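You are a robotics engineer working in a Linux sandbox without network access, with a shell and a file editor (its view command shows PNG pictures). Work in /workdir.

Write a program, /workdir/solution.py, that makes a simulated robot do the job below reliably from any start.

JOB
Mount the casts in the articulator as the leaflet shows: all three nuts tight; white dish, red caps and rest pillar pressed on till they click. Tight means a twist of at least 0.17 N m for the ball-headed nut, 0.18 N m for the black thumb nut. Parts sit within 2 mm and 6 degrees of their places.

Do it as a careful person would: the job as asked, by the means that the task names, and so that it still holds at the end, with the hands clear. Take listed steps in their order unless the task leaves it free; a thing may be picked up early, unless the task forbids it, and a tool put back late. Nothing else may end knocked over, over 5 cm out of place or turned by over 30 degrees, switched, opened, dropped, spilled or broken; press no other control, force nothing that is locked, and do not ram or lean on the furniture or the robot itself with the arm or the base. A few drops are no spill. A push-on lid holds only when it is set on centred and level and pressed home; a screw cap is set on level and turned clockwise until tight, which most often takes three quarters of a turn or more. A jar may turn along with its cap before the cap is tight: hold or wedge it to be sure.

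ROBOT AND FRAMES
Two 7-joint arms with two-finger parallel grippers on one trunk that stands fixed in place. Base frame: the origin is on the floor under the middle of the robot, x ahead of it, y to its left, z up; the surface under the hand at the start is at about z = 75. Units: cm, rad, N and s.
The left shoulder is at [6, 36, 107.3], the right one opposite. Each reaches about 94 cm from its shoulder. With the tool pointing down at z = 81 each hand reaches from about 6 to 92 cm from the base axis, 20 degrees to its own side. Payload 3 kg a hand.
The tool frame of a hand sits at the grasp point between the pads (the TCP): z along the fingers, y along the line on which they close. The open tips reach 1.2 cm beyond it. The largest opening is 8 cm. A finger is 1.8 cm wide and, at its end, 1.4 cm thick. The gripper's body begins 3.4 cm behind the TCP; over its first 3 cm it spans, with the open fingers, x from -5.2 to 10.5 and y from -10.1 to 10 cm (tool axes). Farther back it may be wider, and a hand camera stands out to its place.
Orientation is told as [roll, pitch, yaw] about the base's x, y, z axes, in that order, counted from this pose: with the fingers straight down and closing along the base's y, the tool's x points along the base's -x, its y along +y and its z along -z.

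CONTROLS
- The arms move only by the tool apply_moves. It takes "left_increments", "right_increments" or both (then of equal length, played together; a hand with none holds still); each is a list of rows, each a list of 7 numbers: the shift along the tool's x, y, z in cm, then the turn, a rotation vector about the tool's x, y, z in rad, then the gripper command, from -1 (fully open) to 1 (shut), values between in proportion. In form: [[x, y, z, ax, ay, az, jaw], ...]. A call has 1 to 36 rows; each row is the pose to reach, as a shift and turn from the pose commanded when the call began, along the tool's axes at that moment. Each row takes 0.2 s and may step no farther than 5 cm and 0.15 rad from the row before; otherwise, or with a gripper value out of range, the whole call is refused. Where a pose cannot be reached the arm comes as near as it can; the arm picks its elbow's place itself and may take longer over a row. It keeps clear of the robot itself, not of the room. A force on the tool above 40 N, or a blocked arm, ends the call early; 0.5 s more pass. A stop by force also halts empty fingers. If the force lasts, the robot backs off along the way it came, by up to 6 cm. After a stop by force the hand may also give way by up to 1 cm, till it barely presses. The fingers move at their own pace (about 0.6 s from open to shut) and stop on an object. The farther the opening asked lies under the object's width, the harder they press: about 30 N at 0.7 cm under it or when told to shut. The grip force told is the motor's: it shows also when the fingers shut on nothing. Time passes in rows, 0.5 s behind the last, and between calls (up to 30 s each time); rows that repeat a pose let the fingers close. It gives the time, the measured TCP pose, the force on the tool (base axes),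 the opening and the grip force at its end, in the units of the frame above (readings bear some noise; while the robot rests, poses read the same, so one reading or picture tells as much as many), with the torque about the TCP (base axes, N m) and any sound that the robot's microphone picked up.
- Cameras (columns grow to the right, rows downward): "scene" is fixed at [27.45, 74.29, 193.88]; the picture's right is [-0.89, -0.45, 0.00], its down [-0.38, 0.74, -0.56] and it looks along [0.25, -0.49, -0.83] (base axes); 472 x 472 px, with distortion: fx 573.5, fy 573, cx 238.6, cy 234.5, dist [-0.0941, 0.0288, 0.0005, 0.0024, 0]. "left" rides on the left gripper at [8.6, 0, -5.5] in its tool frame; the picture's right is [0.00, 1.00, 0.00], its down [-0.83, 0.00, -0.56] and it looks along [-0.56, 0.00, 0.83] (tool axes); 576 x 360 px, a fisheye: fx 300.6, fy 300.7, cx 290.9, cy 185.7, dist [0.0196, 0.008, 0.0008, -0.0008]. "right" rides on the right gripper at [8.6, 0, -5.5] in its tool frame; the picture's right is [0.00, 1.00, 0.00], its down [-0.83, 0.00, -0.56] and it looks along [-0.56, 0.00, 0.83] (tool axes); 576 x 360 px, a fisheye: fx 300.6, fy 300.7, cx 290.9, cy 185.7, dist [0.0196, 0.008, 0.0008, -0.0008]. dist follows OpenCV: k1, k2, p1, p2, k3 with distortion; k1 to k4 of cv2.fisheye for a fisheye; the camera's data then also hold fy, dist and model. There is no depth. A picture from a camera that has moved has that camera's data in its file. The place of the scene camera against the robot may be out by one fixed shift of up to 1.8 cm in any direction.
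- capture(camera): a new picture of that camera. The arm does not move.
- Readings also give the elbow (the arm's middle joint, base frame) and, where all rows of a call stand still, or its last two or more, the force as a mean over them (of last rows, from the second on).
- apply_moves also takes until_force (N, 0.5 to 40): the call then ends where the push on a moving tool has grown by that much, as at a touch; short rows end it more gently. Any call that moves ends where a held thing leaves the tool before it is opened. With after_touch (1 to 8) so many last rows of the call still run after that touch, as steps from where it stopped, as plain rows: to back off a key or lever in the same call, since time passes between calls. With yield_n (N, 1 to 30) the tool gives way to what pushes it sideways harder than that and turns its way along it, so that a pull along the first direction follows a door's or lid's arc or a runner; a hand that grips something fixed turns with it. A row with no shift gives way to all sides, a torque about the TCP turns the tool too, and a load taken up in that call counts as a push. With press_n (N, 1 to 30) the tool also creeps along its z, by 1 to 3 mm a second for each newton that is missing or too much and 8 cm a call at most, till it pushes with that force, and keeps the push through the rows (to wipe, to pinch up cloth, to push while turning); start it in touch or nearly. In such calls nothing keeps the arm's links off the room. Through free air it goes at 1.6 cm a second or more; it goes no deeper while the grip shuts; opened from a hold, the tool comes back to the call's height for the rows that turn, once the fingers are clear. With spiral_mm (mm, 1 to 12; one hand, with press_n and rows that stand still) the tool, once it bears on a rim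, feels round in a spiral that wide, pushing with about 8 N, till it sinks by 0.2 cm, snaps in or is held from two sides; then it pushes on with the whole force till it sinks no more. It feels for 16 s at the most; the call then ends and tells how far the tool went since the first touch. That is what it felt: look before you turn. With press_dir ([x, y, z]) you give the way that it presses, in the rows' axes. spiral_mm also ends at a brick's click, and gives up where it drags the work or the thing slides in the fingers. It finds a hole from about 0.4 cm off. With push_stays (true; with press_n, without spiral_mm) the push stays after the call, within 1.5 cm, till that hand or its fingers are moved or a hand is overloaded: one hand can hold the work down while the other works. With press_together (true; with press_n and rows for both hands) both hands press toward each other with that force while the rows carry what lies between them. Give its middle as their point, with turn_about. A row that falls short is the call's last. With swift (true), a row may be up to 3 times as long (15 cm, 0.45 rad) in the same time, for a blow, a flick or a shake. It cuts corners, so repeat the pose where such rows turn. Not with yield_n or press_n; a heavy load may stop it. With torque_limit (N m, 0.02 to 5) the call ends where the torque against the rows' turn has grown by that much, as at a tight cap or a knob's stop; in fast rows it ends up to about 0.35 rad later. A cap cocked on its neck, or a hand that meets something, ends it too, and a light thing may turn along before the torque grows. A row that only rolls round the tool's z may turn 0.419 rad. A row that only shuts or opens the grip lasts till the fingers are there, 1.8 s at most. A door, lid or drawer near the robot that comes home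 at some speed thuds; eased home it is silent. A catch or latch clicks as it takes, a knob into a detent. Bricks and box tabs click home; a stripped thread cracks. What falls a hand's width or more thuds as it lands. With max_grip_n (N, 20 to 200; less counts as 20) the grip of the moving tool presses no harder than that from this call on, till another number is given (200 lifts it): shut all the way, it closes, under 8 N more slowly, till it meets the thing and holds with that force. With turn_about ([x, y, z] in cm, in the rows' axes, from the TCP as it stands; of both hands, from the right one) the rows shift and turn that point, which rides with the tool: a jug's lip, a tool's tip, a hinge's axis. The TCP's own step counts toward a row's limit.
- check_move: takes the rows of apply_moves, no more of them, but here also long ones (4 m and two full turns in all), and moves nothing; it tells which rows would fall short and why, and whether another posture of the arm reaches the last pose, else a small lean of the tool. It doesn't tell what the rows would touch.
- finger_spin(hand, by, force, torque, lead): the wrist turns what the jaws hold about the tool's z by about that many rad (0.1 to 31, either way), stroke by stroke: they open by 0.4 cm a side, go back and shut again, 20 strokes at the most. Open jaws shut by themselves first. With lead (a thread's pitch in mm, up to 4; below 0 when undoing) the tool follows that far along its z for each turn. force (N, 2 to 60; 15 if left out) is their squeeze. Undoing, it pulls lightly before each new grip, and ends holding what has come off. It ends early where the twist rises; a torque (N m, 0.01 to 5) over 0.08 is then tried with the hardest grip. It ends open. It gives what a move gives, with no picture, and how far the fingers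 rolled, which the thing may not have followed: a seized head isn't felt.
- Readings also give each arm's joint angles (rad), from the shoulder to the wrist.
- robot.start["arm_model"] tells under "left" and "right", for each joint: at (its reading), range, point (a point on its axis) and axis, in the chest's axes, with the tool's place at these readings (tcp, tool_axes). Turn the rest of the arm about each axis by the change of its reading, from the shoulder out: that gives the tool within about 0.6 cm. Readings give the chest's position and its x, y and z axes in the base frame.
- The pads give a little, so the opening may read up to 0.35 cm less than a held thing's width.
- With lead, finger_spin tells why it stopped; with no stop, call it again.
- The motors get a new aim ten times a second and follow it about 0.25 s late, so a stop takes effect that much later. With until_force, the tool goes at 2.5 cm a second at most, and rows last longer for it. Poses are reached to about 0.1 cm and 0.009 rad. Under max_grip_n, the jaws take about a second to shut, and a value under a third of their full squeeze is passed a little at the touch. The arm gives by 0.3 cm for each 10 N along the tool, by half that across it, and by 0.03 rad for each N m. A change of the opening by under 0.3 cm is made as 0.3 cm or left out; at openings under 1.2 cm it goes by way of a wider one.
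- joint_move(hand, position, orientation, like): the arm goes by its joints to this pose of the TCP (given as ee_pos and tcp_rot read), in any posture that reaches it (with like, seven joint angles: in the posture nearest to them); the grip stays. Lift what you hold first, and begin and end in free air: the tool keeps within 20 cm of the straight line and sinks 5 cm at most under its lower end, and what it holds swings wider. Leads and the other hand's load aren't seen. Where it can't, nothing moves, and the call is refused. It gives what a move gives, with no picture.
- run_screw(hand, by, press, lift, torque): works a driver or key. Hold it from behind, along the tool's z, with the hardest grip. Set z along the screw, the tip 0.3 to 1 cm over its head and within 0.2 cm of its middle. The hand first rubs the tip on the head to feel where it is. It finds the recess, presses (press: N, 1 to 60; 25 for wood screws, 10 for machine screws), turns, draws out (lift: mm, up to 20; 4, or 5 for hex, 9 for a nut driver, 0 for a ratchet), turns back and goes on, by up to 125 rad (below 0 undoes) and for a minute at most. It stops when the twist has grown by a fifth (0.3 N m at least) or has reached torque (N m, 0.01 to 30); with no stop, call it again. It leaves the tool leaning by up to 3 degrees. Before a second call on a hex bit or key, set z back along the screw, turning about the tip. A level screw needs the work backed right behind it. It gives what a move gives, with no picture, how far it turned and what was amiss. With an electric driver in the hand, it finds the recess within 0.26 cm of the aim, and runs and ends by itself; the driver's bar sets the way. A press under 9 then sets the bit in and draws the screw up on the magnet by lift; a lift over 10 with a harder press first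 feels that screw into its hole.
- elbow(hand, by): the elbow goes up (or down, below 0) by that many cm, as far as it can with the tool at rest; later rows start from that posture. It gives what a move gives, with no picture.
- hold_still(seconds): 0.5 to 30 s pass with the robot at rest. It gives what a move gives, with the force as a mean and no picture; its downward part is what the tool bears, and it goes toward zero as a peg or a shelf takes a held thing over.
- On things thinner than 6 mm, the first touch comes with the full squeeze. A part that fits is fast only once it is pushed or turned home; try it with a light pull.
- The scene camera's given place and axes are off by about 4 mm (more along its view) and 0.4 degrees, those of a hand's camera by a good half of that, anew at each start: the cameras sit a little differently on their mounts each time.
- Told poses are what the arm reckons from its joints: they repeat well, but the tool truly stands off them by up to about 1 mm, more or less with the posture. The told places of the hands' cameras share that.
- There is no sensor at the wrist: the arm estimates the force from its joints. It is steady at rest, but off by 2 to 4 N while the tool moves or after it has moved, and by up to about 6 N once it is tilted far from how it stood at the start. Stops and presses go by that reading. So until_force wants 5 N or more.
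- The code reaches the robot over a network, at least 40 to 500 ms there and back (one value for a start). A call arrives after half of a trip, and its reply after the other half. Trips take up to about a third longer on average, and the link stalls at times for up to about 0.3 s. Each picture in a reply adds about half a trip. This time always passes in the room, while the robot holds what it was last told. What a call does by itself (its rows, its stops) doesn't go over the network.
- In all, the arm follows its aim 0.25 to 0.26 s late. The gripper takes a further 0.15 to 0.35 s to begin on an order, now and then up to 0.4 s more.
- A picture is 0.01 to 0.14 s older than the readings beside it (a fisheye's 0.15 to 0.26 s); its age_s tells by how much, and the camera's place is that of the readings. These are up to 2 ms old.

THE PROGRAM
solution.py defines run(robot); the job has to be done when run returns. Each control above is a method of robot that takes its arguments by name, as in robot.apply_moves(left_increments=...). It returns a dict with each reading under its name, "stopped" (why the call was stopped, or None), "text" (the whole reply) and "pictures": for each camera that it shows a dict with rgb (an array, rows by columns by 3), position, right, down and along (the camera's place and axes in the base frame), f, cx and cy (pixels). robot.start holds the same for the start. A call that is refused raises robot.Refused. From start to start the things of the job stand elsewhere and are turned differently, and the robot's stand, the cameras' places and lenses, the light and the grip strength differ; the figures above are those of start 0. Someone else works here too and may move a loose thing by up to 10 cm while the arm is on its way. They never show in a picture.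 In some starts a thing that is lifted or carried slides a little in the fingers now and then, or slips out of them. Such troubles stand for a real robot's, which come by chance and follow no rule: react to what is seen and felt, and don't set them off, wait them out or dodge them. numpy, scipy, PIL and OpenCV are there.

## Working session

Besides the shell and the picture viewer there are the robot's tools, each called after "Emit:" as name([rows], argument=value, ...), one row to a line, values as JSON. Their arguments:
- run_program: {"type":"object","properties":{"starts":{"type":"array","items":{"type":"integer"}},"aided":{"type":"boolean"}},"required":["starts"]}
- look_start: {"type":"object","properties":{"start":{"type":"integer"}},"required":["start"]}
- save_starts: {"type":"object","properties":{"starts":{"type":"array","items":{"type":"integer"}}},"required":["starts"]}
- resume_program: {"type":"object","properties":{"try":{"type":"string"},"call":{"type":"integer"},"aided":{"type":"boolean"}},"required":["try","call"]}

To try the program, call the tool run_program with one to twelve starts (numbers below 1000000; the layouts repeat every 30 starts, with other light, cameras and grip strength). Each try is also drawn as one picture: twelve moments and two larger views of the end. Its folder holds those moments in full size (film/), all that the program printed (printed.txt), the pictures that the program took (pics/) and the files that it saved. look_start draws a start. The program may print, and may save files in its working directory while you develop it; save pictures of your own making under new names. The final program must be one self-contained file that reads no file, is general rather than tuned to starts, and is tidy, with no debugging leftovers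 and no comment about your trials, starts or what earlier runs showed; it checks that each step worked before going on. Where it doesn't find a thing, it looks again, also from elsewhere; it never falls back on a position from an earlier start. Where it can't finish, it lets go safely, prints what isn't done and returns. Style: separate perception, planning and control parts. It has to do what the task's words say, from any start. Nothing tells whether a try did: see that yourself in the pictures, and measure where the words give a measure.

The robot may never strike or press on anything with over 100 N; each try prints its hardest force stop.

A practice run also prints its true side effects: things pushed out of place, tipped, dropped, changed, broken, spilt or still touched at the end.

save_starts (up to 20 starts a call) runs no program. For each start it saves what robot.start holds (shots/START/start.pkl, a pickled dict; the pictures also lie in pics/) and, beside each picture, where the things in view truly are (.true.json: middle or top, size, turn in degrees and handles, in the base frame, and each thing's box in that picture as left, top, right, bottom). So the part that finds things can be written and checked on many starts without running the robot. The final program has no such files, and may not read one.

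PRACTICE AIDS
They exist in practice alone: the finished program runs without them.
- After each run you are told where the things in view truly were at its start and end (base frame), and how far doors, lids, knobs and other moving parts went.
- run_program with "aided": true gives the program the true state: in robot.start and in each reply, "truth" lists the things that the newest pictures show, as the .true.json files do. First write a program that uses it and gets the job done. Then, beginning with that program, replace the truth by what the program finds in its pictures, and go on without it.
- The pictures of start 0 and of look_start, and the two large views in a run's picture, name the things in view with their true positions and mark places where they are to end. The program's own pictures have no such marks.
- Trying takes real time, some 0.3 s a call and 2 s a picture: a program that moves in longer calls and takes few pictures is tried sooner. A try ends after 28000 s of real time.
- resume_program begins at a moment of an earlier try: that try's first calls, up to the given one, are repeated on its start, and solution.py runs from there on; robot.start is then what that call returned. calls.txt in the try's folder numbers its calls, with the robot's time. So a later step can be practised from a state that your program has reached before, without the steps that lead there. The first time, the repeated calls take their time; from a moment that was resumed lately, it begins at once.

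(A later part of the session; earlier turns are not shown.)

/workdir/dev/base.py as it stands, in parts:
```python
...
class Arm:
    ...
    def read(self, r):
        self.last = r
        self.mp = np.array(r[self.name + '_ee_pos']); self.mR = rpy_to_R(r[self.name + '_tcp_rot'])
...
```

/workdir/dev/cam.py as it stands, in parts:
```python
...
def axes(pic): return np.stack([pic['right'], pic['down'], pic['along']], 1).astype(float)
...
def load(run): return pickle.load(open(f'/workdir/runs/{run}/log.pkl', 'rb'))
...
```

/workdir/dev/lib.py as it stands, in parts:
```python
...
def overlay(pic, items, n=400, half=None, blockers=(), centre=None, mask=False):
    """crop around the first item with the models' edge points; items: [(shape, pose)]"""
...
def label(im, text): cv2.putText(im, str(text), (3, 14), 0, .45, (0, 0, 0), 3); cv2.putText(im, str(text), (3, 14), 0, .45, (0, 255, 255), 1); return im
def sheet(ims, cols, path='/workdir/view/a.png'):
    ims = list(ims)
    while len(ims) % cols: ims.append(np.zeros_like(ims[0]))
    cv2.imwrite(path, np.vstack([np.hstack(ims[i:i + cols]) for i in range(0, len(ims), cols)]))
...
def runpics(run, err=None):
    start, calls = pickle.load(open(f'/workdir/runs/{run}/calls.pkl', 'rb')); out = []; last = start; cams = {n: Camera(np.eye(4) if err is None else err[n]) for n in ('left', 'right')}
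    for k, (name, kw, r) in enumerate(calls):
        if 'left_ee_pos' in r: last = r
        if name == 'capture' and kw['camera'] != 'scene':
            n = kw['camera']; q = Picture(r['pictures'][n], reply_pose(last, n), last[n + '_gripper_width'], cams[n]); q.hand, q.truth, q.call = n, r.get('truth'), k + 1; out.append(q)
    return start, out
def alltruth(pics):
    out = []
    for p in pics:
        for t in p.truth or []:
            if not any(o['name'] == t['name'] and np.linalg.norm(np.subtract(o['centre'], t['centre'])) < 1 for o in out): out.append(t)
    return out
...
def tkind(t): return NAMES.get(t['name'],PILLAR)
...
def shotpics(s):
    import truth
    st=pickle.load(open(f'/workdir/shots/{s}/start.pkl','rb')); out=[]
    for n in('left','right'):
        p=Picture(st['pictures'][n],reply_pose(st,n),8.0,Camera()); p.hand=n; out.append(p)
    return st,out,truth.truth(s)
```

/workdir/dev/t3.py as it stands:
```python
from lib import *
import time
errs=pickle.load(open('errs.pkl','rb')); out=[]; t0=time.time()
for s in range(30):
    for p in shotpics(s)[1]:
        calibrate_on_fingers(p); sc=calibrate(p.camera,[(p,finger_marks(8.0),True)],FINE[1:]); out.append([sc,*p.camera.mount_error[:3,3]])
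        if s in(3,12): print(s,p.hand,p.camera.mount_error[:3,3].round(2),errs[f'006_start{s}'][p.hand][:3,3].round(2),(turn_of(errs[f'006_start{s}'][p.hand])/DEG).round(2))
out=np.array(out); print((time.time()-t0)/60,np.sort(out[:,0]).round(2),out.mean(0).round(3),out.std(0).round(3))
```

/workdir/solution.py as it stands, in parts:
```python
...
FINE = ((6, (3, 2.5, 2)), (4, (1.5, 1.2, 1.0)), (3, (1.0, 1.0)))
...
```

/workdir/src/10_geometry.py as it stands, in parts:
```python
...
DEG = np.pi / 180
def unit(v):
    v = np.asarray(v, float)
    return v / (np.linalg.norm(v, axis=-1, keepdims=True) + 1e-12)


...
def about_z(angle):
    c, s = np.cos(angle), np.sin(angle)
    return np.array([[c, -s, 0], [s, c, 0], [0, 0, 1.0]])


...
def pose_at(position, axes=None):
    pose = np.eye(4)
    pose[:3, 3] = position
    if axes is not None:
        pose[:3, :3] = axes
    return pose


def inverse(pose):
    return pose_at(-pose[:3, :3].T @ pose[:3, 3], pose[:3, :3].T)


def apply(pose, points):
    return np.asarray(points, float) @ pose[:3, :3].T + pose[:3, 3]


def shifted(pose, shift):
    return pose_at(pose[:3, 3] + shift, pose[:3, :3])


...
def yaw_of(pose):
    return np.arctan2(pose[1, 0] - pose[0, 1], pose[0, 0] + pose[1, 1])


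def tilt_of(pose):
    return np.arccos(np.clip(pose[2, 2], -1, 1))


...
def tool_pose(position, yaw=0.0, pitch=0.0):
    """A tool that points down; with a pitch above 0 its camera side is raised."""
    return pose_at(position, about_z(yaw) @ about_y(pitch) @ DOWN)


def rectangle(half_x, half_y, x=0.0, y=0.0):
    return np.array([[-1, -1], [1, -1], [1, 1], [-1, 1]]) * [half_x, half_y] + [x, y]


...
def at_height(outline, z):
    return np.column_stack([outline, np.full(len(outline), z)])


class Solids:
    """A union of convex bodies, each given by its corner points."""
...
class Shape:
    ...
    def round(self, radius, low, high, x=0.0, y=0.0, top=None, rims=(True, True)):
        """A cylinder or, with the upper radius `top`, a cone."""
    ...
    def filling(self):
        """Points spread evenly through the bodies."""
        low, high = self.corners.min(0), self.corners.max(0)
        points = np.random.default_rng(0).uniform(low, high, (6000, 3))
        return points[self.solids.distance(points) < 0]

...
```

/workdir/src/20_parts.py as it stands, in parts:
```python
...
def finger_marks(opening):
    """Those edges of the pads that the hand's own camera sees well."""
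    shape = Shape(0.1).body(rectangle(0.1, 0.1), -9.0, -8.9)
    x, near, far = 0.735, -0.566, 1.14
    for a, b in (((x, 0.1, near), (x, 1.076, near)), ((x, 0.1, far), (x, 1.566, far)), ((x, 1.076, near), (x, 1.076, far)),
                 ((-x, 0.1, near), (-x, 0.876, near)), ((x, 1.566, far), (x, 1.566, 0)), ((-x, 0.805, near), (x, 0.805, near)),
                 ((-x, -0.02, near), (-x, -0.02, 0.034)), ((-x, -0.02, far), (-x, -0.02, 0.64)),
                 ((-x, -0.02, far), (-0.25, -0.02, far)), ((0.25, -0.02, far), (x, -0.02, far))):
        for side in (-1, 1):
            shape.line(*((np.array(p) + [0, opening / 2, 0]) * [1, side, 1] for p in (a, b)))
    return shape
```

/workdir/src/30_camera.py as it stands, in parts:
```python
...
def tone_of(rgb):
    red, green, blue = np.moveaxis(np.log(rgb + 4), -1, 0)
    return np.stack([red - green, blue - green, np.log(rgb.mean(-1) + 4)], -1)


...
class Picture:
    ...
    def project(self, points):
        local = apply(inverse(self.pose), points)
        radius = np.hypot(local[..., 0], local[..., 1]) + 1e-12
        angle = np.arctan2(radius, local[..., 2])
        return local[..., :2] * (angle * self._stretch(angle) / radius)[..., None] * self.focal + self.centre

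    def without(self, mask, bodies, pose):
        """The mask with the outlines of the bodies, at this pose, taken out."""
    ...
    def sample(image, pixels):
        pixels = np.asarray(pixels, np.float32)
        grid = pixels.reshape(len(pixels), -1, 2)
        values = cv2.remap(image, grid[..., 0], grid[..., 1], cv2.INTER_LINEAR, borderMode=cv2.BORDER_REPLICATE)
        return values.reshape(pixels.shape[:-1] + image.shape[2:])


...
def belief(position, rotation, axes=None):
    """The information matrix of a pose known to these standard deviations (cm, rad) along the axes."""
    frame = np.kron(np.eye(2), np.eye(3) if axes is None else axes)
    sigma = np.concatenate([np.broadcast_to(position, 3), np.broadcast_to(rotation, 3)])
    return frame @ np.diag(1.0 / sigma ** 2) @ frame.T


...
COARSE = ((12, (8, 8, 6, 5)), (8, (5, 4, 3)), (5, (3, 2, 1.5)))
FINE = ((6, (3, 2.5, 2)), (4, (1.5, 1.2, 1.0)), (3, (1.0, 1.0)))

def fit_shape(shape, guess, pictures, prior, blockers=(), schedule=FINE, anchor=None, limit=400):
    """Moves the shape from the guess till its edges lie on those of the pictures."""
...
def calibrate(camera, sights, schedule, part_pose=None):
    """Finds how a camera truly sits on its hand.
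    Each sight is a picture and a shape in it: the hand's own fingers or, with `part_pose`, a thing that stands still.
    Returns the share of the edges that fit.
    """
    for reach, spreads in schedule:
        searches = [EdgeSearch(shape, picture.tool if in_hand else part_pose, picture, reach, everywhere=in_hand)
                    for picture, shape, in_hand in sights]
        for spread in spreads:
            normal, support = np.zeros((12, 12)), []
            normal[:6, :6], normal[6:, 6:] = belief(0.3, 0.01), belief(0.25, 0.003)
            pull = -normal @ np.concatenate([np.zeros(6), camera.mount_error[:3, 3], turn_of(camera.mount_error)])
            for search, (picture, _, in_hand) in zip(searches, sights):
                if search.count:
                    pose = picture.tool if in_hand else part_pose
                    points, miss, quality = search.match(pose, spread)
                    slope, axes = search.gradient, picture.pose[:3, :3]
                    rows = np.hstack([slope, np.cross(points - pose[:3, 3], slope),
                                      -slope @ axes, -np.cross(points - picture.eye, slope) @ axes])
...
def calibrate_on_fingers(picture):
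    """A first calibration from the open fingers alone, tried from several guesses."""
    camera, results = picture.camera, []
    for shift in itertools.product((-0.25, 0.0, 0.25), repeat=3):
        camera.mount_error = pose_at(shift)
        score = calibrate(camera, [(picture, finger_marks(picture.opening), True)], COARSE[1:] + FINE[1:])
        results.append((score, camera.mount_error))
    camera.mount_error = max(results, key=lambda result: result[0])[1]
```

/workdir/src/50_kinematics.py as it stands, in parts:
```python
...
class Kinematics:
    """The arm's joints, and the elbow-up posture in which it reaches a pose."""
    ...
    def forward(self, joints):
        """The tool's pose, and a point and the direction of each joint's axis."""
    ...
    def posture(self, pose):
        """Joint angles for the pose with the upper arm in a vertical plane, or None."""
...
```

```bash
cd /workdir; python3 - <<'E'
p='src/10_geometry.py'; s=open(p).read(); open(p,'w').write('\n\n'+s.lstrip('\n'))
p='src/30_camera.py'; s=open(p).read()
s=s.replace("itertools.product((-0.25, 0.0, 0.25), repeat=3)","itertools.product((-0.25, 0.0, 0.25), (-0.25, 0.0, 0.25), (-0.75, -0.25, 0.25, 0.75))").replace("belief(0.25, 0.003)","belief([0.2, 0.2, 0.35], 0.003)")
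open(p,'w').write(s)
E
cat > src/40_survey.py <<'E'


# =============================================================================
# Perception: the desk, and the parts on it
# =============================================================================

TABLE_Z, MAT_Z = 75.0, 75.8
LEAFLET_WIDTH = 42.4


class PlanView:
    """Pictures laid onto one level and averaged. Rows run along x, columns along y."""

    CELL = 0.3

    def __init__(self, pictures, z, low=(15.0, -82.0), high=(106.0, 76.0)):
        self.x, self.y = np.arange(low[0], high[0], self.CELL), np.arange(low[1], high[1], self.CELL)
        grid = np.stack(np.meshgrid(self.x, self.y, [z], indexing='ij'), -1)[:, :, 0]
        self.pictures = pictures
        self.pixels = [picture.project(grid).astype(np.float32) for picture in pictures]
        self.weights = [(30 / np.linalg.norm(grid - picture.eye, axis=-1)).astype(np.float32) ** 4 for picture in pictures]

    def share(self, colours, masks=None):
        """How much of each cell has one of the colours, and whether it is seen at all."""
        total = weight = 0
        for k, picture in enumerate(self.pictures):
            counts = self.weights[k] * picture.sample(picture.clear if masks is None else masks[k], self.pixels[k])
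            total, weight = total + counts * picture.sample(picture.share(colours), self.pixels[k]), weight + counts
        return total / (weight + 1e-6), weight > 1e-3

    def place(self, row, column):
        return np.stack([self.x[0] + self.CELL * np.asarray(row), self.y[0] + self.CELL * np.asarray(column)], -1)

    def stencil(self, outlines, margin=0.0):
        """The union of convex outlines, widened by the margin, as a kernel whose middle is the origin."""
        fine = self.CELL / 3
        half = 3 * int(np.abs(np.vstack(outlines)).max() / self.CELL + 6) + 1
        mask = np.zeros((2 * half + 1,) * 2, np.uint8)
        for outline in outlines:
            cv2.fillConvexPoly(mask, cv2.convexHull(np.round(outline[:, ::-1] / fine + half).astype(np.int32)), 1)
        mask = cv2.distanceTransform(1 - mask, cv2.DIST_L2, 3) * fine <= margin
        return cv2.resize(mask.astype(np.float32), (len(mask) // 3,) * 2, interpolation=cv2.INTER_AREA)

    @staticmethod
    def mean_under(image, seen, kernel):
        """The mean of the seen cells under the kernel, for each place of its middle."""
        total, count = (cv2.filter2D(np.float32(layer), -1, kernel, borderType=cv2.BORDER_CONSTANT)
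                        for layer in (image * seen, seen))
        return total / np.maximum(count, 0.6 * kernel.sum())


def learn_table_tone(pictures):
    """Sets one camera's white balance by the bare table that surrounds the green mats."""
    tones = []
    for picture in pictures:
        tone = tone_of(picture.smooth)
        green = (tone[..., 0] < -0.2) & (tone[..., 1] < -0.12) & (picture.clear > 0)
        away = ndimage.distance_transform_edt(~ndimage.binary_opening(green, iterations=6))
        if green.sum() > 3000:
            tones.append(tone[(away > 6) & (away < 20) & (picture.clear > 0) & ~green])
    if tones:
        pictures[0].camera.table_tone = np.median(np.vstack(tones), 0)


def last_step_down(profile, span=6):
    """The index at which a profile that begins high falls for good."""
    padded = np.concatenate([profile, np.zeros(4 * span)])
    ahead = np.convolve(padded, np.ones(4 * span) / (4 * span), 'valid')
    falls = np.flatnonzero((profile < 0.5) & (ahead[:len(profile)] < 0.3))
    return falls[0] if len(falls) else len(profile) - 1


@dataclass
class Desk:
    """The table's edges, its mats and the leaflet."""
    front: float
    right: float
    left: float
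    mats: list              # the corners of each
    leaflet: np.ndarray     # pose of the middle of its lower edge; x points behind it

    @cached_property
    def leaflet_body(self):
        half = LEAFLET_WIDTH / 2 + 1.5
        return apply(self.leaflet, [[x, y, z] for x, z in ((-0.7, 0), (14.5, 27), (21, 27), (21, 0)) for y in (-half, half)])

    @cached_property
    def furniture(self):
        def slab(low, high):
            return np.array(list(itertools.product(*zip(low, high))))
        mats = [np.vstack([at_height(corners + 0.3 * unit(corners - corners.mean(0)), z) for z in (TABLE_Z - 1, MAT_Z)])
                for corners in self.mats]
        return Solids(mats + [self.leaflet_body, slab((self.front, self.right, 0), (200, self.left + 60, TABLE_Z)),
                              slab((-100, self.right - 50, 0), (200, self.right + 0.5, 250))])

    def inside_mats(self, places):
        """How far each place lies inside a mat; below 0 on the bare table."""
        depth = np.full(np.shape(places)[:-1], -np.inf)
        for corners in self.mats:
            planes = ConvexHull(corners).equations
            depth = np.maximum(depth, -(np.asarray(places)[..., :2] @ planes[:, :2].T + planes[:, 2]).max(-1))
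        return depth

    def level(self, places):
        return np.where(self.inside_mats(places) > 0, MAT_Z, TABLE_Z)

    def room(self, places):
        """How far each place lies from the table's edges and from the leaflet."""
        x, y = np.moveaxis(np.asarray(places)[..., :2], -1, 0)
        back, across, _ = np.moveaxis(apply(inverse(self.leaflet), np.stack([x, y, 0 * x], -1)), -1, 0)
        leaflet = np.maximum(-back, np.abs(across) - LEAFLET_WIDTH / 2 - 0.5 * np.maximum(back, 0))
        return np.minimum.reduce([x - self.front, y - self.right, self.left - y, leaflet])


def find_mats(view):
    green = view.share(('mat',))[0] > 0.5
    green = ndimage.binary_opening(ndimage.binary_fill_holes(ndimage.binary_closing(green, iterations=2)), np.ones((9, 9)))
    labels, count = ndimage.label(green)
    cells = [np.argwhere(labels == k + 1) for k in range(count)]
    boxes = [cv2.boxPoints(cv2.minAreaRect(np.float32(c))) for c in cells if len(c) * view.CELL ** 2 > 80]
    return [view.place(*box.T) + 0.2 * unit(box - box.mean(0)) for box in boxes]


def find_front_edge(view, mats):
    top = view.share(('table', 'mat', 'yellow'))[0]
    corners = np.vstack(mats)
    first = np.searchsorted(view.x, corners[:, 0].min() + 4)
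    profile = top[first::-1, (view.y > corners[:, 1].min()) & (view.y < corners[:, 1].max())].mean(1)
    return view.x[first - last_step_down(profile)] + view.CELL / 2


def find_desk(pictures):
    """The desk as the pictures show it, or None."""
    view, mats = PlanView(pictures, TABLE_Z), find_mats(PlanView(pictures, MAT_Z))
    if not mats:
        return None
    front = find_front_edge(view, mats)
    top, seen = view.share(('table', 'mat', 'yellow'))
    rows = (view.x > front + 2) & (view.x < front + 30)
    profile = top[rows].sum(0) / np.maximum(seen[rows].sum(0), 10)
    middle = np.searchsorted(view.y, np.vstack(mats)[:, 1].mean())
    right, left = view.y[middle - last_step_down(profile[middle::-1])], view.y[middle + last_step_down(profile[middle:])]

    best, half = (-np.inf,), LEAFLET_WIDTH / 2
    for yaw in np.arange(-16, 17, 1.0) * DEG:
        def stencil(*boxes):
            return view.stencil([box @ about_z(yaw)[:2, :2].T for box in boxes])
        border = stencil(rectangle(0.6, half, -0.8), rectangle(1, 1, 0.5, half + 2), rectangle(1, 1, 0.5, -half - 2))
        score = view.mean_under(1 - top, seen, stencil(rectangle(0.8, half, 0.8))) + view.mean_under(top, seen, border)
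        score[(view.x < front + 20) | (view.x > front + 65)] = 0
        row, column = np.unravel_index(score.argmax(), score.shape)
        best = max(best, (score.max(), yaw, row, column))
    return Desk(front, right, left, mats, pose_at([*view.place(*best[2:]), TABLE_Z], about_z(best[1])))


@dataclass(eq=False)
class Part:
    kind: Kind
    pose: np.ndarray
    rating: float = 0.0     # how well the pictures bear it out, from 0 to 1

    @property
    def middle(self):
        return apply(self.pose, self.kind.shape.middle)

    @property
    def blocker(self):
        return self.kind.shape, self.pose


def colour_agreement(kind, pose, pictures, masks):
    """The share of the part's outline that is filled with its own colours."""
    points, total, count = kind.shape.filling[:150], 0.0, 1e-6
    for picture, mask in zip(pictures, masks):
        pixels = picture.project(apply(pose, points))
        seen = picture.sample(mask, pixels)
        total, count = total + seen @ picture.sample(picture.share(kind.colours), pixels), count + seen.sum()
    return total / count


def best_views(pictures, shape, pose, count):
    """The pictures that show most of the shape, and largest."""
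    points = apply(pose, shape.filling[:40])
    worth = [p.sample(p.clear, p.project(points)).mean() ** 2 / np.linalg.norm(points[0] - p.eye) for p in pictures]
    return [k for k in np.argsort(worth)[::-1][:count] if worth[k] > 0.4 * max(worth)]


class Finder:
    """Looks for loose parts in a set of pictures, leaving out what is known to be something else."""

    def __init__(self, pictures, desk, known=(), **bounds):
        self.pictures, self.desk, self.bounds = pictures, desk, bounds
        self.known, self.views = [], {}
        self.masks = [picture.clear for picture in pictures]
        for part in known:
            self.take(part)

    def take(self, part):
        self.known.append(part)
        self.masks = [p.without(mask, part.kind.shape.bodies, part.pose) for p, mask in zip(self.pictures, self.masks)]

    def guesses(self, kind, rest, count):
        """The places and turns at which the part's outline, seen from above, best fits its colours."""
        top = apply(rest, kind.shape.corners)[:, 2].max()
        z = round(2 * (TABLE_Z + 0.5 + top - min(0.35 * top, 0.9))) / 2
        if z not in self.views:
            self.views[z] = PlanView(self.pictures, z, **self.bounds)
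        view = self.views[z]
        share, seen = view.share(kind.colours, self.masks)
        centred = shifted(rest, -apply(rest, kind.shape.middle) * [1, 1, 0])
        symmetry = kind.symmetry if tilt_of(rest) < 0.1 or tilt_of(rest) > 3.1 else 1
        turns = int(np.clip(8 * kind.shape.radius, 16, 36)) // symmetry if symmetry else 1
        yaws, scores = np.arange(turns) * 2 * np.pi / (turns * max(symmetry, 1)), []
        for yaw in yaws:
            outlines = [(apply(centred, body) @ about_z(yaw).T)[:, :2] for body in kind.shape.bodies]
            ring = view.stencil(outlines, 1.3) - view.stencil(outlines, 0.5)
            scores.append(view.mean_under(share, seen, view.stencil(outlines)) - 0.8 * view.mean_under(share, seen, ring))
        places = view.place(*np.indices(share.shape))
        score, yaw = np.max(scores, 0) * (self.desk.room(places) > 0), yaws[np.argmax(scores, 0)]
        found = []
        for _ in range(count):
            cell = np.unravel_index(score.argmax(), score.shape)
            if score[cell] < 0.15:
                break
            level = self.desk.level(places[cell])
            found.append((score[cell], pose_at([*places[cell], level], about_z(yaw[cell])) @ centred))
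            score[np.linalg.norm(places - places[cell], axis=-1) < 0.6 * kind.shape.radius] = 0
        return found

    def judge(self, kind, guess, views=3):
        """The part that results when the guess is fitted to the pictures."""
        chosen = best_views(self.pictures, kind.shape, guess, views)
        if not chosen:
            return Part(kind, guess)
        pictures = [self.pictures[k] for k in chosen]
        near = [part.blocker for part in self.known if np.linalg.norm(part.middle - guess[:3, 3])[()] < 20]
        lean = 0.02 if kind.slender and tilt_of(guess) < 0.5 else 0.15
        fit = fit_shape(kind.shape, guess, pictures, belief([1.0, 1.0, 0.3], [lean, lean, 0.3]), near, SURVEY, limit=150)
        colour = colour_agreement(kind, fit.pose, pictures, [self.masks[k] for k in chosen])
        return Part(kind, fit.pose, fit.score * colour * min(1.0, 2 * fit.seen))

    def find(self, kind, rests, count=4):
        """The best candidates for a part that lies in one of these ways, best first."""
        guesses = sorted((g for rest in rests for g in self.guesses(kind, rest, count)), key=lambda g: -g[0])
        return sorted((self.judge(kind, pose) for _, pose in guesses[:3 * count]), key=lambda part: -part.rating)
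E
python3 - <<'E'
p='/workdir/src/30_camera.py'; s=open(p).read()
s=s.replace("FINE = (","SURVEY = ((6, (5, 4, 3)), (4, (2.5, 2, 1.5)), (3, (1.2, 1.0)))\nFINE = (",1); open(p,'w').write(s)
E
cd dev; cat > t4.py <<'E'
from lib import *
import time
ORDER=[LOWER,UPPER,BLUE_CAST,BRACE,YELLOW_CAST,BLUE_PLATE,ORANGE_PLATE,WAX,POST,POST,PIN,NUT,NUT,CAP,CAP,DISH,THUMB_NUT,PILLAR]
for run in sys.argv[1:]:
    st,P=runpics(run); T=alltruth(P); t0=time.time()
    for n in('left','right'):
        Q=[p for p in P if p.hand==n]; learn_table_tone(Q); calibrate_on_fingers(Q[0])
    d=find_desk(P); print(run,'front %.1f right %.1f left %.1f'%(d.front,d.right,d.left),d.leaflet[:2,3].round(1),round(yaw_of(d.leaflet)/DEG),[(m.mean(0).round(1).tolist(),np.linalg.norm(np.diff(m[:3],axis=0),axis=1).round(1).tolist()) for m in d.mats],round(time.time()-t0,1))
    F=Finder(P,d,low=(d.front,d.right),high=(d.front+60,d.left)); out=[]
    for k in ORDER:
        rests=k.rests if k in(NUT,CAP,PILLAR,DISH) else k.rests[:1]
        c=F.find(k,rests)
        if not c: out.append(f'{k.name}: NONE'); continue
        b=c[0]; F.take(b); tt=[t for t in T if tkind(t) is k]; e=min([np.linalg.norm(b.middle-t['centre']) for t in tt] or [-1])
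        other=[x.rating for x in c if min([np.linalg.norm(x.middle-t['centre']) for t in tt]+[np.linalg.norm(x.middle-b.middle)])>1.5]
        out.append(f'{k.name[:9]} {b.rating:.2f}/{max(other or [0]):.2f} e{e:.1f} t{tilt_of(b.pose)/DEG:.0f}')
    print('   ',' | '.join(out),round(time.time()-t0,1))
E
python3 t3.py | tail -5; python3 t4.py 008_start3{0,1,2,3,4,5}
```

```text
0.2968301892280579 [0.35 0.4  0.66 0.66 0.66 0.67 0.67 0.69 0.71 0.71 0.71 0.72 0.72 0.72
 0.72 0.72 0.72 0.73 0.73 0.73 0.73 0.73 0.74 0.74 0.74 0.74 0.74 0.74
 0.74 0.75 0.75 0.75 0.75 0.75 0.76 0.76 0.76 0.76 0.76 0.76 0.77 0.77
 0.77 0.77 0.77 0.77 0.77 0.77 0.78 0.78 0.78 0.78 0.78 0.78 0.78 0.79
 0.79 0.79 0.79 0.8 ] [ 0.733  0.038 -0.036 -0.027] [0.075 0.137 0.125 0.303]
008_start30 front 49.1 right -54.7 left 67.7 [95.1  4.1] -5 [([70.3, 31.1], [28.0, 32.1]), ([70.3, -21.1], [27.9, 31.8])] 3.0
    lower fra 0.47/0.11 e0.3 t1 | upper fra 0.58/0.29 e0.2 t6 | blue cast 0.46/0.17 e0.2 t14 | brace 0.50/0.26 e0.3 t3 | yellow ca 0.57/0.26 e0.3 t2 | blue plat 0.65/0.09 e0.2 t1 | orange pl 0.54/0.09 e0.2 t0 | wax bite 0.55/0.11 e0.3 t3 | post 0.08/0.03 e0.4 t4 | post 0.11/0.03 e25.9 t1 | pin 0.09/0.05 e100.7 t1 | ball-head 0.42/0.40 e0.2 t4 | ball-head 0.41/0.40 e0.2 t5 | red cap 0.38/0.00 e4.9 t101 | red cap 0.32/0.23 e0.3 t17 | white dis 0.59/0.31 e0.1 t180 | thumb nut 0.51/0.10 e0.1 t1 | rest pill 0.59/0.44 e-1.0 t98 11.4
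008_start31 front 24.2 right -74.8 left 47.6 [ 67.8 -12.4] -4 [([43.2, 11.9], [32.1, 27.9]), ([45.3, -40.9], [32.1, 27.9])] 3.1
    lower fra 0.48/0.08 e0.3 t1 | upper fra 0.63/0.04 e0.2 t4 | blue cast 0.44/0.11 e0.7 t2 | brace 0.32/0.06 e0.2 t1 | yellow ca 0.58/0.21 e0.4 t1 | blue plat 0.71/0.11 e0.4 t1 | orange pl 0.57/0.09 e0.3 t2 | wax bite 0.55/0.19 e0.3 t3 | post 0.24/0.11 e0.4 t2 | post 0.20/0.16 e0.3 t2 | pin 0.22/0.10 e0.3 t1 | ball-head 0.44/0.00 e1.2 t124 | ball-head 0.44/0.30 e1.4 t131 | red cap 0.61/0.53 e0.2 t4 | red cap 0.58/0.00 e21.2 t5 | white dis 0.50/0.33 e0.3 t177 | thumb nut 0.70/0.00 e0.3 t1 | rest pill 0.39/0.29 e-1.0 t17 11.1
008_start32 front 38.9 right -54.7 left 68.0 [83.4  5.6] -7 [([58.1, 32.9], [31.8, 27.9]), ([60.3, -21.1], [32.1, 27.9])] 2.7
    lower fra 0.52/0.13 e0.2 t0 | upper fra 0.52/0.19 e0.4 t4 | blue cast 0.23/0.22 e40.4 t31 | brace 0.43/0.24 e0.3 t4 | yellow ca 0.61/0.27 e0.1 t4 | blue plat 0.69/0.13 e0.1 t1 | orange pl 0.56/0.15 e0.4 t13 | wax bite 0.51/0.14 e0.2 t1 | post 0.11/0.01 e0.3 t2 | post 0.07/0.05 e0.3 t6 | pin 0.10/0.04 e48.4 t1 | ball-head 0.42/0.25 e0.3 t9 | ball-head 0.36/0.26 e0.2 t4 | red cap 0.54/0.51 e0.3 t6 | red cap 0.54/0.00 e15.8 t5 | white dis 0.57/0.38 e0.3 t178 | thumb nut 0.38/0.27 e0.1 t1 | rest pill 0.31/0.29 e-1.0 t172 11.6
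008_start33 front 38.9 right -54.7 left 67.7 [80.4  3.2] 0 [([60.2, -21.1], [31.8, 27.9]), ([60.3, 33.8], [32.1, 27.9])] 3.0
    lower fra 0.53/0.13 e0.3 t1 | upper fra 0.48/0.19 e0.3 t0 | blue cast 0.36/0.24 e0.4 t10 | brace 0.49/0.25 e0.2 t5 | yellow ca 0.62/0.32 e0.2 t3 | blue plat 0.55/0.29 e0.4 t4 | orange pl 0.62/0.11 e0.3 t5 | wax bite 0.59/0.18 e0.2 t1 | post 0.09/0.07 e0.4 t5 | post 0.09/0.08 e0.4 t6 | pin 0.15/0.07 e0.2 t3 | ball-head 0.51/0.36 e0.6 t27 | ball-head 0.44/0.37 e1.3 t123 | red cap 0.63/0.60 e0.5 t3 | red cap 0.61/0.00 e8.0 t1 | white dis 0.66/0.33 e0.3 t179 | thumb nut 0.52/0.28 e0.3 t1 | rest pill 0.36/0.29 e-1.0 t88 11.3
008_start34 front 49.1 right -54.7 left 68.0 [94.5  6.2] -11 [([69.9, -20.8], [32.1, 27.9]), ([70.1, 34.1], [31.8, 27.9])] 2.7
    lower fra 0.53/0.12 e0.3 t0 | upper fra 0.47/0.22 e0.4 t6 | blue cast 0.24/0.18 e1.4 t14 | brace 0.42/0.25 e0.6 t10 | yellow ca 0.50/0.27 e0.3 t3 | blue plat 0.63/0.14 e0.5 t2 | orange pl 0.60/0.08 e0.2 t3 | wax bite 0.55/0.14 e0.3 t0 | post 0.06/0.00 e0.6 t4 | post 0.04/0.00 e93.3 t0 | pin 0.03/0.03 e88.6 t5 | ball-head 0.43/0.00 e0.3 t9 | ball-head 0.39/0.28 e0.2 t3 | red cap 0.63/0.00 e14.9 t6 | red cap 0.58/0.00 e0.3 t2 | white dis 0.53/0.34 e0.3 t177 | thumb nut 0.51/0.24 e0.3 t5 | rest pill 0.48/0.42 e-1.0 t155 10.7
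008_start35 front 29.3 right -59.5 left 62.9 [73.2  5.3] 2 [([50.4, -25.9], [32.1, 27.9]), ([50.4, 29.0], [32.1, 27.9])] 2.9
    lower fra 0.43/0.08 e0.2 t1 | upper fra 0.45/0.09 e0.1 t6 | blue cast 0.42/0.17 e0.5 t1 | brace 0.36/0.24 e0.1 t1 | yellow ca 0.67/0.20 e0.1 t2 | blue plat 0.71/0.12 e0.1 t1 | orange pl 0.65/0.19 e0.2 t1 | wax bite 0.55/0.16 e0.2 t4 | post 0.25/0.13 e0.1 t2 | post 0.19/0.07 e0.2 t2 | pin 0.32/0.30 e33.4 t2 | ball-head 0.51/0.39 e0.5 t29 | ball-head 0.58/0.39 e1.9 t134 | red cap 0.60/0.00 e14.0 t2 | red cap 0.50/0.00 e0.3 t4 | white dis 0.48/0.32 e0.2 t177 | thumb nut 0.52/0.22 e0.1 t2 | rest pill 0.39/0.27 e-1.0 t169 10.5
```

```bash
cd /workdir/dev; cat > t3.py <<'E'
from lib import *
ims=[]
for s in range(30):
    for p in shotpics(s)[1]:
        calibrate_on_fingers(p); sc=calibrate(p.camera,[(p,finger_marks(8.0),True)],FINE[1:])
        if sc<.6 or (s==0 and p.hand=='left'):
            print(s,p.hand,sc,p.camera.mount_error[:3,3].round(2)); p.clear=np.ones_like(p.clear)
            ims+=[overlay(p,[(finger_marks(8.0),p.tool)],260,2.4,centre=apply(p.tool,[0,4.6*k,0])) for k in(1,-1)]
sheet(ims,6)
E
python3 t3.py
```

```text
0 left 0.739493954044014 [-0.09 -0.13 -0.3 ]
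1 right 0.4011765830066976 [-0.35  0.06  0.36]
23 left 0.34907531169651357 [0.26 0.1  0.12]
```

View /workdir/view/a.png

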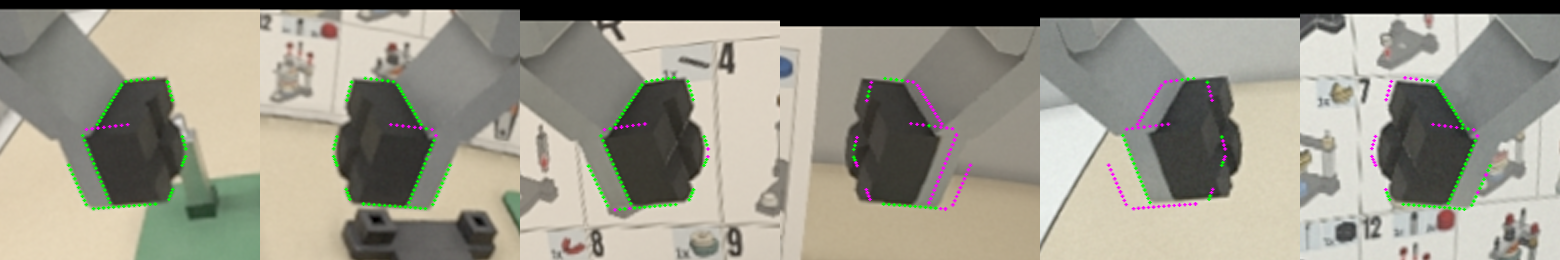

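```bash
cd /workdir/dev; cat > t3.py <<'E'
from lib import *
for s,i in ((1,1),(23,0)):
    p=shotpics(s)[1][i]; res=[]
    for shift in itertools.product((-.5,-.25,0,.25,.5),(-.5,-.25,0,.25,.5),np.arange(-1.5,1.6,.3)):
        p.camera.mount_error=pose_at(shift); sc=calibrate(p.camera,[(p,finger_marks(8.0),True)],FINE); res.append((round(float(sc),2),p.camera.mount_error[:3,3].round(2).tolist(),np.round(shift,2).tolist()))
    print(sorted(res)[::-1][:4],p.focal,p.centre)
print([(shotpics(s)[1][0].focal[0].round(),(inverse(shotpics(s)[1][0].tool)@shotpics(s)[1][0].told)[:3,3].round(1).tolist()) for s in range(8)])
E
python3 t3.py
```

```text
[(0.73, [-0.48, -0.02, 0.15], [-0.5, 0.25, 0.3]), (0.73, [-0.48, -0.02, 0.15], [-0.5, 0.0, 0.3]), (0.73, [-0.48, -0.02, 0.15], [-0.5, 0.0, 0.0]), (0.73, [-0.48, -0.02, 0.15], [-0.5, -0.25, 0.3])] [300.6 300.7] [290.9 185.7]
[(0.72, [0.49, -0.07, -0.27], [0.5, 0.0, 0.0]), (0.72, [0.49, -0.07, -0.27], [0.5, 0.0, -0.3]), (0.71, [0.49, -0.07, -0.27], [0.5, 0.0, -0.6]), (0.71, [0.49, -0.07, -0.27], [0.5, -0.25, -0.3])] [300.6 300.7] [290.9 185.7]
[(np.float64(301.0), [8.5, 0.0, -5.4]), (np.float64(301.0), [8.5, 0.0, -5.4]), (np.float64(301.0), [8.5, 0.0, -5.4]), (np.float64(301.0), [8.5, 0.0, -5.4]), (np.float64(301.0), [8.6, -0.0, -5.4]), (np.float64(301.0), [8.6, 0.0, -5.4]), (np.float64(301.0), [8.6, -0.1, -5.4]), (np.float64(301.0), [8.5, -0.0, -5.4])]
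```

```bash
cd /workdir; python3 - <<'E'
p='src/30_camera.py'; s=open(p).read()
s=s.replace("""    for shift in itertools.product((-0.25, 0.0, 0.25), (-0.25, 0.0, 0.25), (-0.75, -0.25, 0.25, 0.75)):
""","""    across = np.linspace(-0.6, 0.6, 5)
    for shift in itertools.product(across, across, (-0.6, 0.0, 0.6)):
""")
open(p,'w').write(s)
p='src/20_parts.py'; s=open(p).read()
s=s.replace(" ((x, 1.566, far), (x, 1.566, 0)), ((-x, 0.805, near), (x, 0.805, near)),"," ((x, 1.566, far), (x, 1.566, 0)),")
open(p,'w').write(s)
E
cd dev; python3 - <<'E'
from lib import *
st=shotpics(0)[0]
for n in('left','right'):
    K=Kinematics(st,n); print(K.limits.round(2).tolist()); print(K.pivots.round(1).tolist(),K.axes.round(2).tolist(),K.tool[:3,3].round(1))
K=Kinematics(st,'left')
for x in (30,60,70,78,82,85): 
    q=K.posture(tool_pose([x,20,78])); t,pv,d=K.forward(q) if q is not None else (0,np.zeros((7,3)),0); print(x,None if q is None else q.round(2),np.linalg.norm(pv[5]-K.shoulder).round(1))
st,calls=pickle.load(open('../runs/008_start30/calls.pkl','rb')); print(list(calls[2][2].keys())); print(calls[2][2]['text'][:900])
E
```

```text
[[-2.86, 2.86], [-1.73, 1.73], [-2.86, 2.86], [0.1, 3.04], [-2.86, 2.86], [-0.58, 3.12], [-3.65, 2.08]]
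[[6.0, 36.0, 107.3], [6.0, 36.0, 107.3], [3.8, 36.2, 138.8], [11.9, 34.6, 139.4], [46.2, 28.4, 121.2], [46.2, 28.4, 121.2], [54.8, 26.8, 110.6]] [[0.0, 0.0, -1.0], [0.08, 1.0, 0.0], [0.07, -0.01, -1.0], [0.18, 0.98, 0.01], [-0.76, 0.14, 0.64], [0.18, 0.98, 0.0], [0.0, 0.0, 1.0]] [ 54.8  26.8 100.6]
[[-2.86, 2.86], [-1.73, 1.73], [-2.86, 2.86], [0.1, 3.04], [-2.86, 2.86], [-0.58, 3.12], [-3.65, 2.08]]
[[6.0, -36.0, 107.3], [6.0, -36.0, 107.3], [9.6, -35.6, 138.7], [17.7, -34.2, 137.7], [52.4, -28.1, 120.4], [52.4, -28.1, 120.4], [61.1, -26.5, 109.8]] [[0.0, 0.0, 1.0], [-0.1, 1.0, 0.0], [0.11, 0.01, 0.99], [-0.17, 0.99, 0.01], [0.77, 0.14, -0.62], [-0.18, 0.98, -0.0], [0.0, -0.0, -1.0]] [ 61.1 -26.5  99.8]
30 [ 0.59  0.15  0.    3.02  0.   -0.03  0.59] 21.8
60 [ 0.29  0.55  0.    2.15 -0.    0.44  0.29] 48.3
70 [ 0.25  0.76  0.    1.75 -0.    0.64  0.24] 57.8
78 [ 0.22  0.98  0.    1.32 -0.    0.84  0.22] 65.5
82 [ 0.21  1.15  0.    1.   -0.    0.99  0.21] 69.4
85 None 113.3
['stopped', 'text', 't', 'left_ee_pos', 'left_tcp_rot', 'left_force', 'left_mean force', 'left_moment', 'left_gripper_width', 'left_finger_force', 'left_joint angles', 'left_elbow', 'right_ee_pos', 'right_tcp_rot', 'right_force', 'right_mean force', 'right_moment', 'right_gripper_width', 'right_finger_force', 'right_joint angles', 'right_elbow', "left joints allow a turn about the tool's z of", 'chest position', 'chest axes', 'truth', 'pictures']
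t: 5.2
left_ee_pos: [38.98, 33.96, 106.02]
left_tcp_rot: [0.0, 0.25, -0.005]
left_force: [-1.1, -1.1, 1.8]
left_mean force: [-0.99, -1.08, 1.57]
left_moment: [0.1, -0.13, -0.11]
left_gripper_width: 8.01
left_finger_force: 0.0
left_joint angles: [0.098, -0.508, -0.038, 2.566, -0.005, 1.333, 0.063]
left_elbow: [-2.11, 37.1, 138.9]
right_ee_pos: [38.94, -33.93, 105.99]
right_tcp_rot: [0.004, 0.246, 0.0]
right_force: [0.5, 1.0, 0.1]
right_mean force: [0.51, 1.14, 0.09]
right_moment: [-0.02, 0.09, 0.12]
right_gripper_width: 8.01
right_finger_force: 0.1
right_joint angles: [0.113, -0.511, -0.056, 2.569, -0.007, 1.33, 0.07]
right_elbow: [-2.18, -37.41, 138.9]
left joints allow a turn about the tool's z of: [4.712, -3.142]
chest position: [0.01, 0.0, 107.31]
chest axes: [[1.0, 0.0, 0.0], [0.0, 1.0, 0.0], [0.0, 0.0, 1.0]]
```

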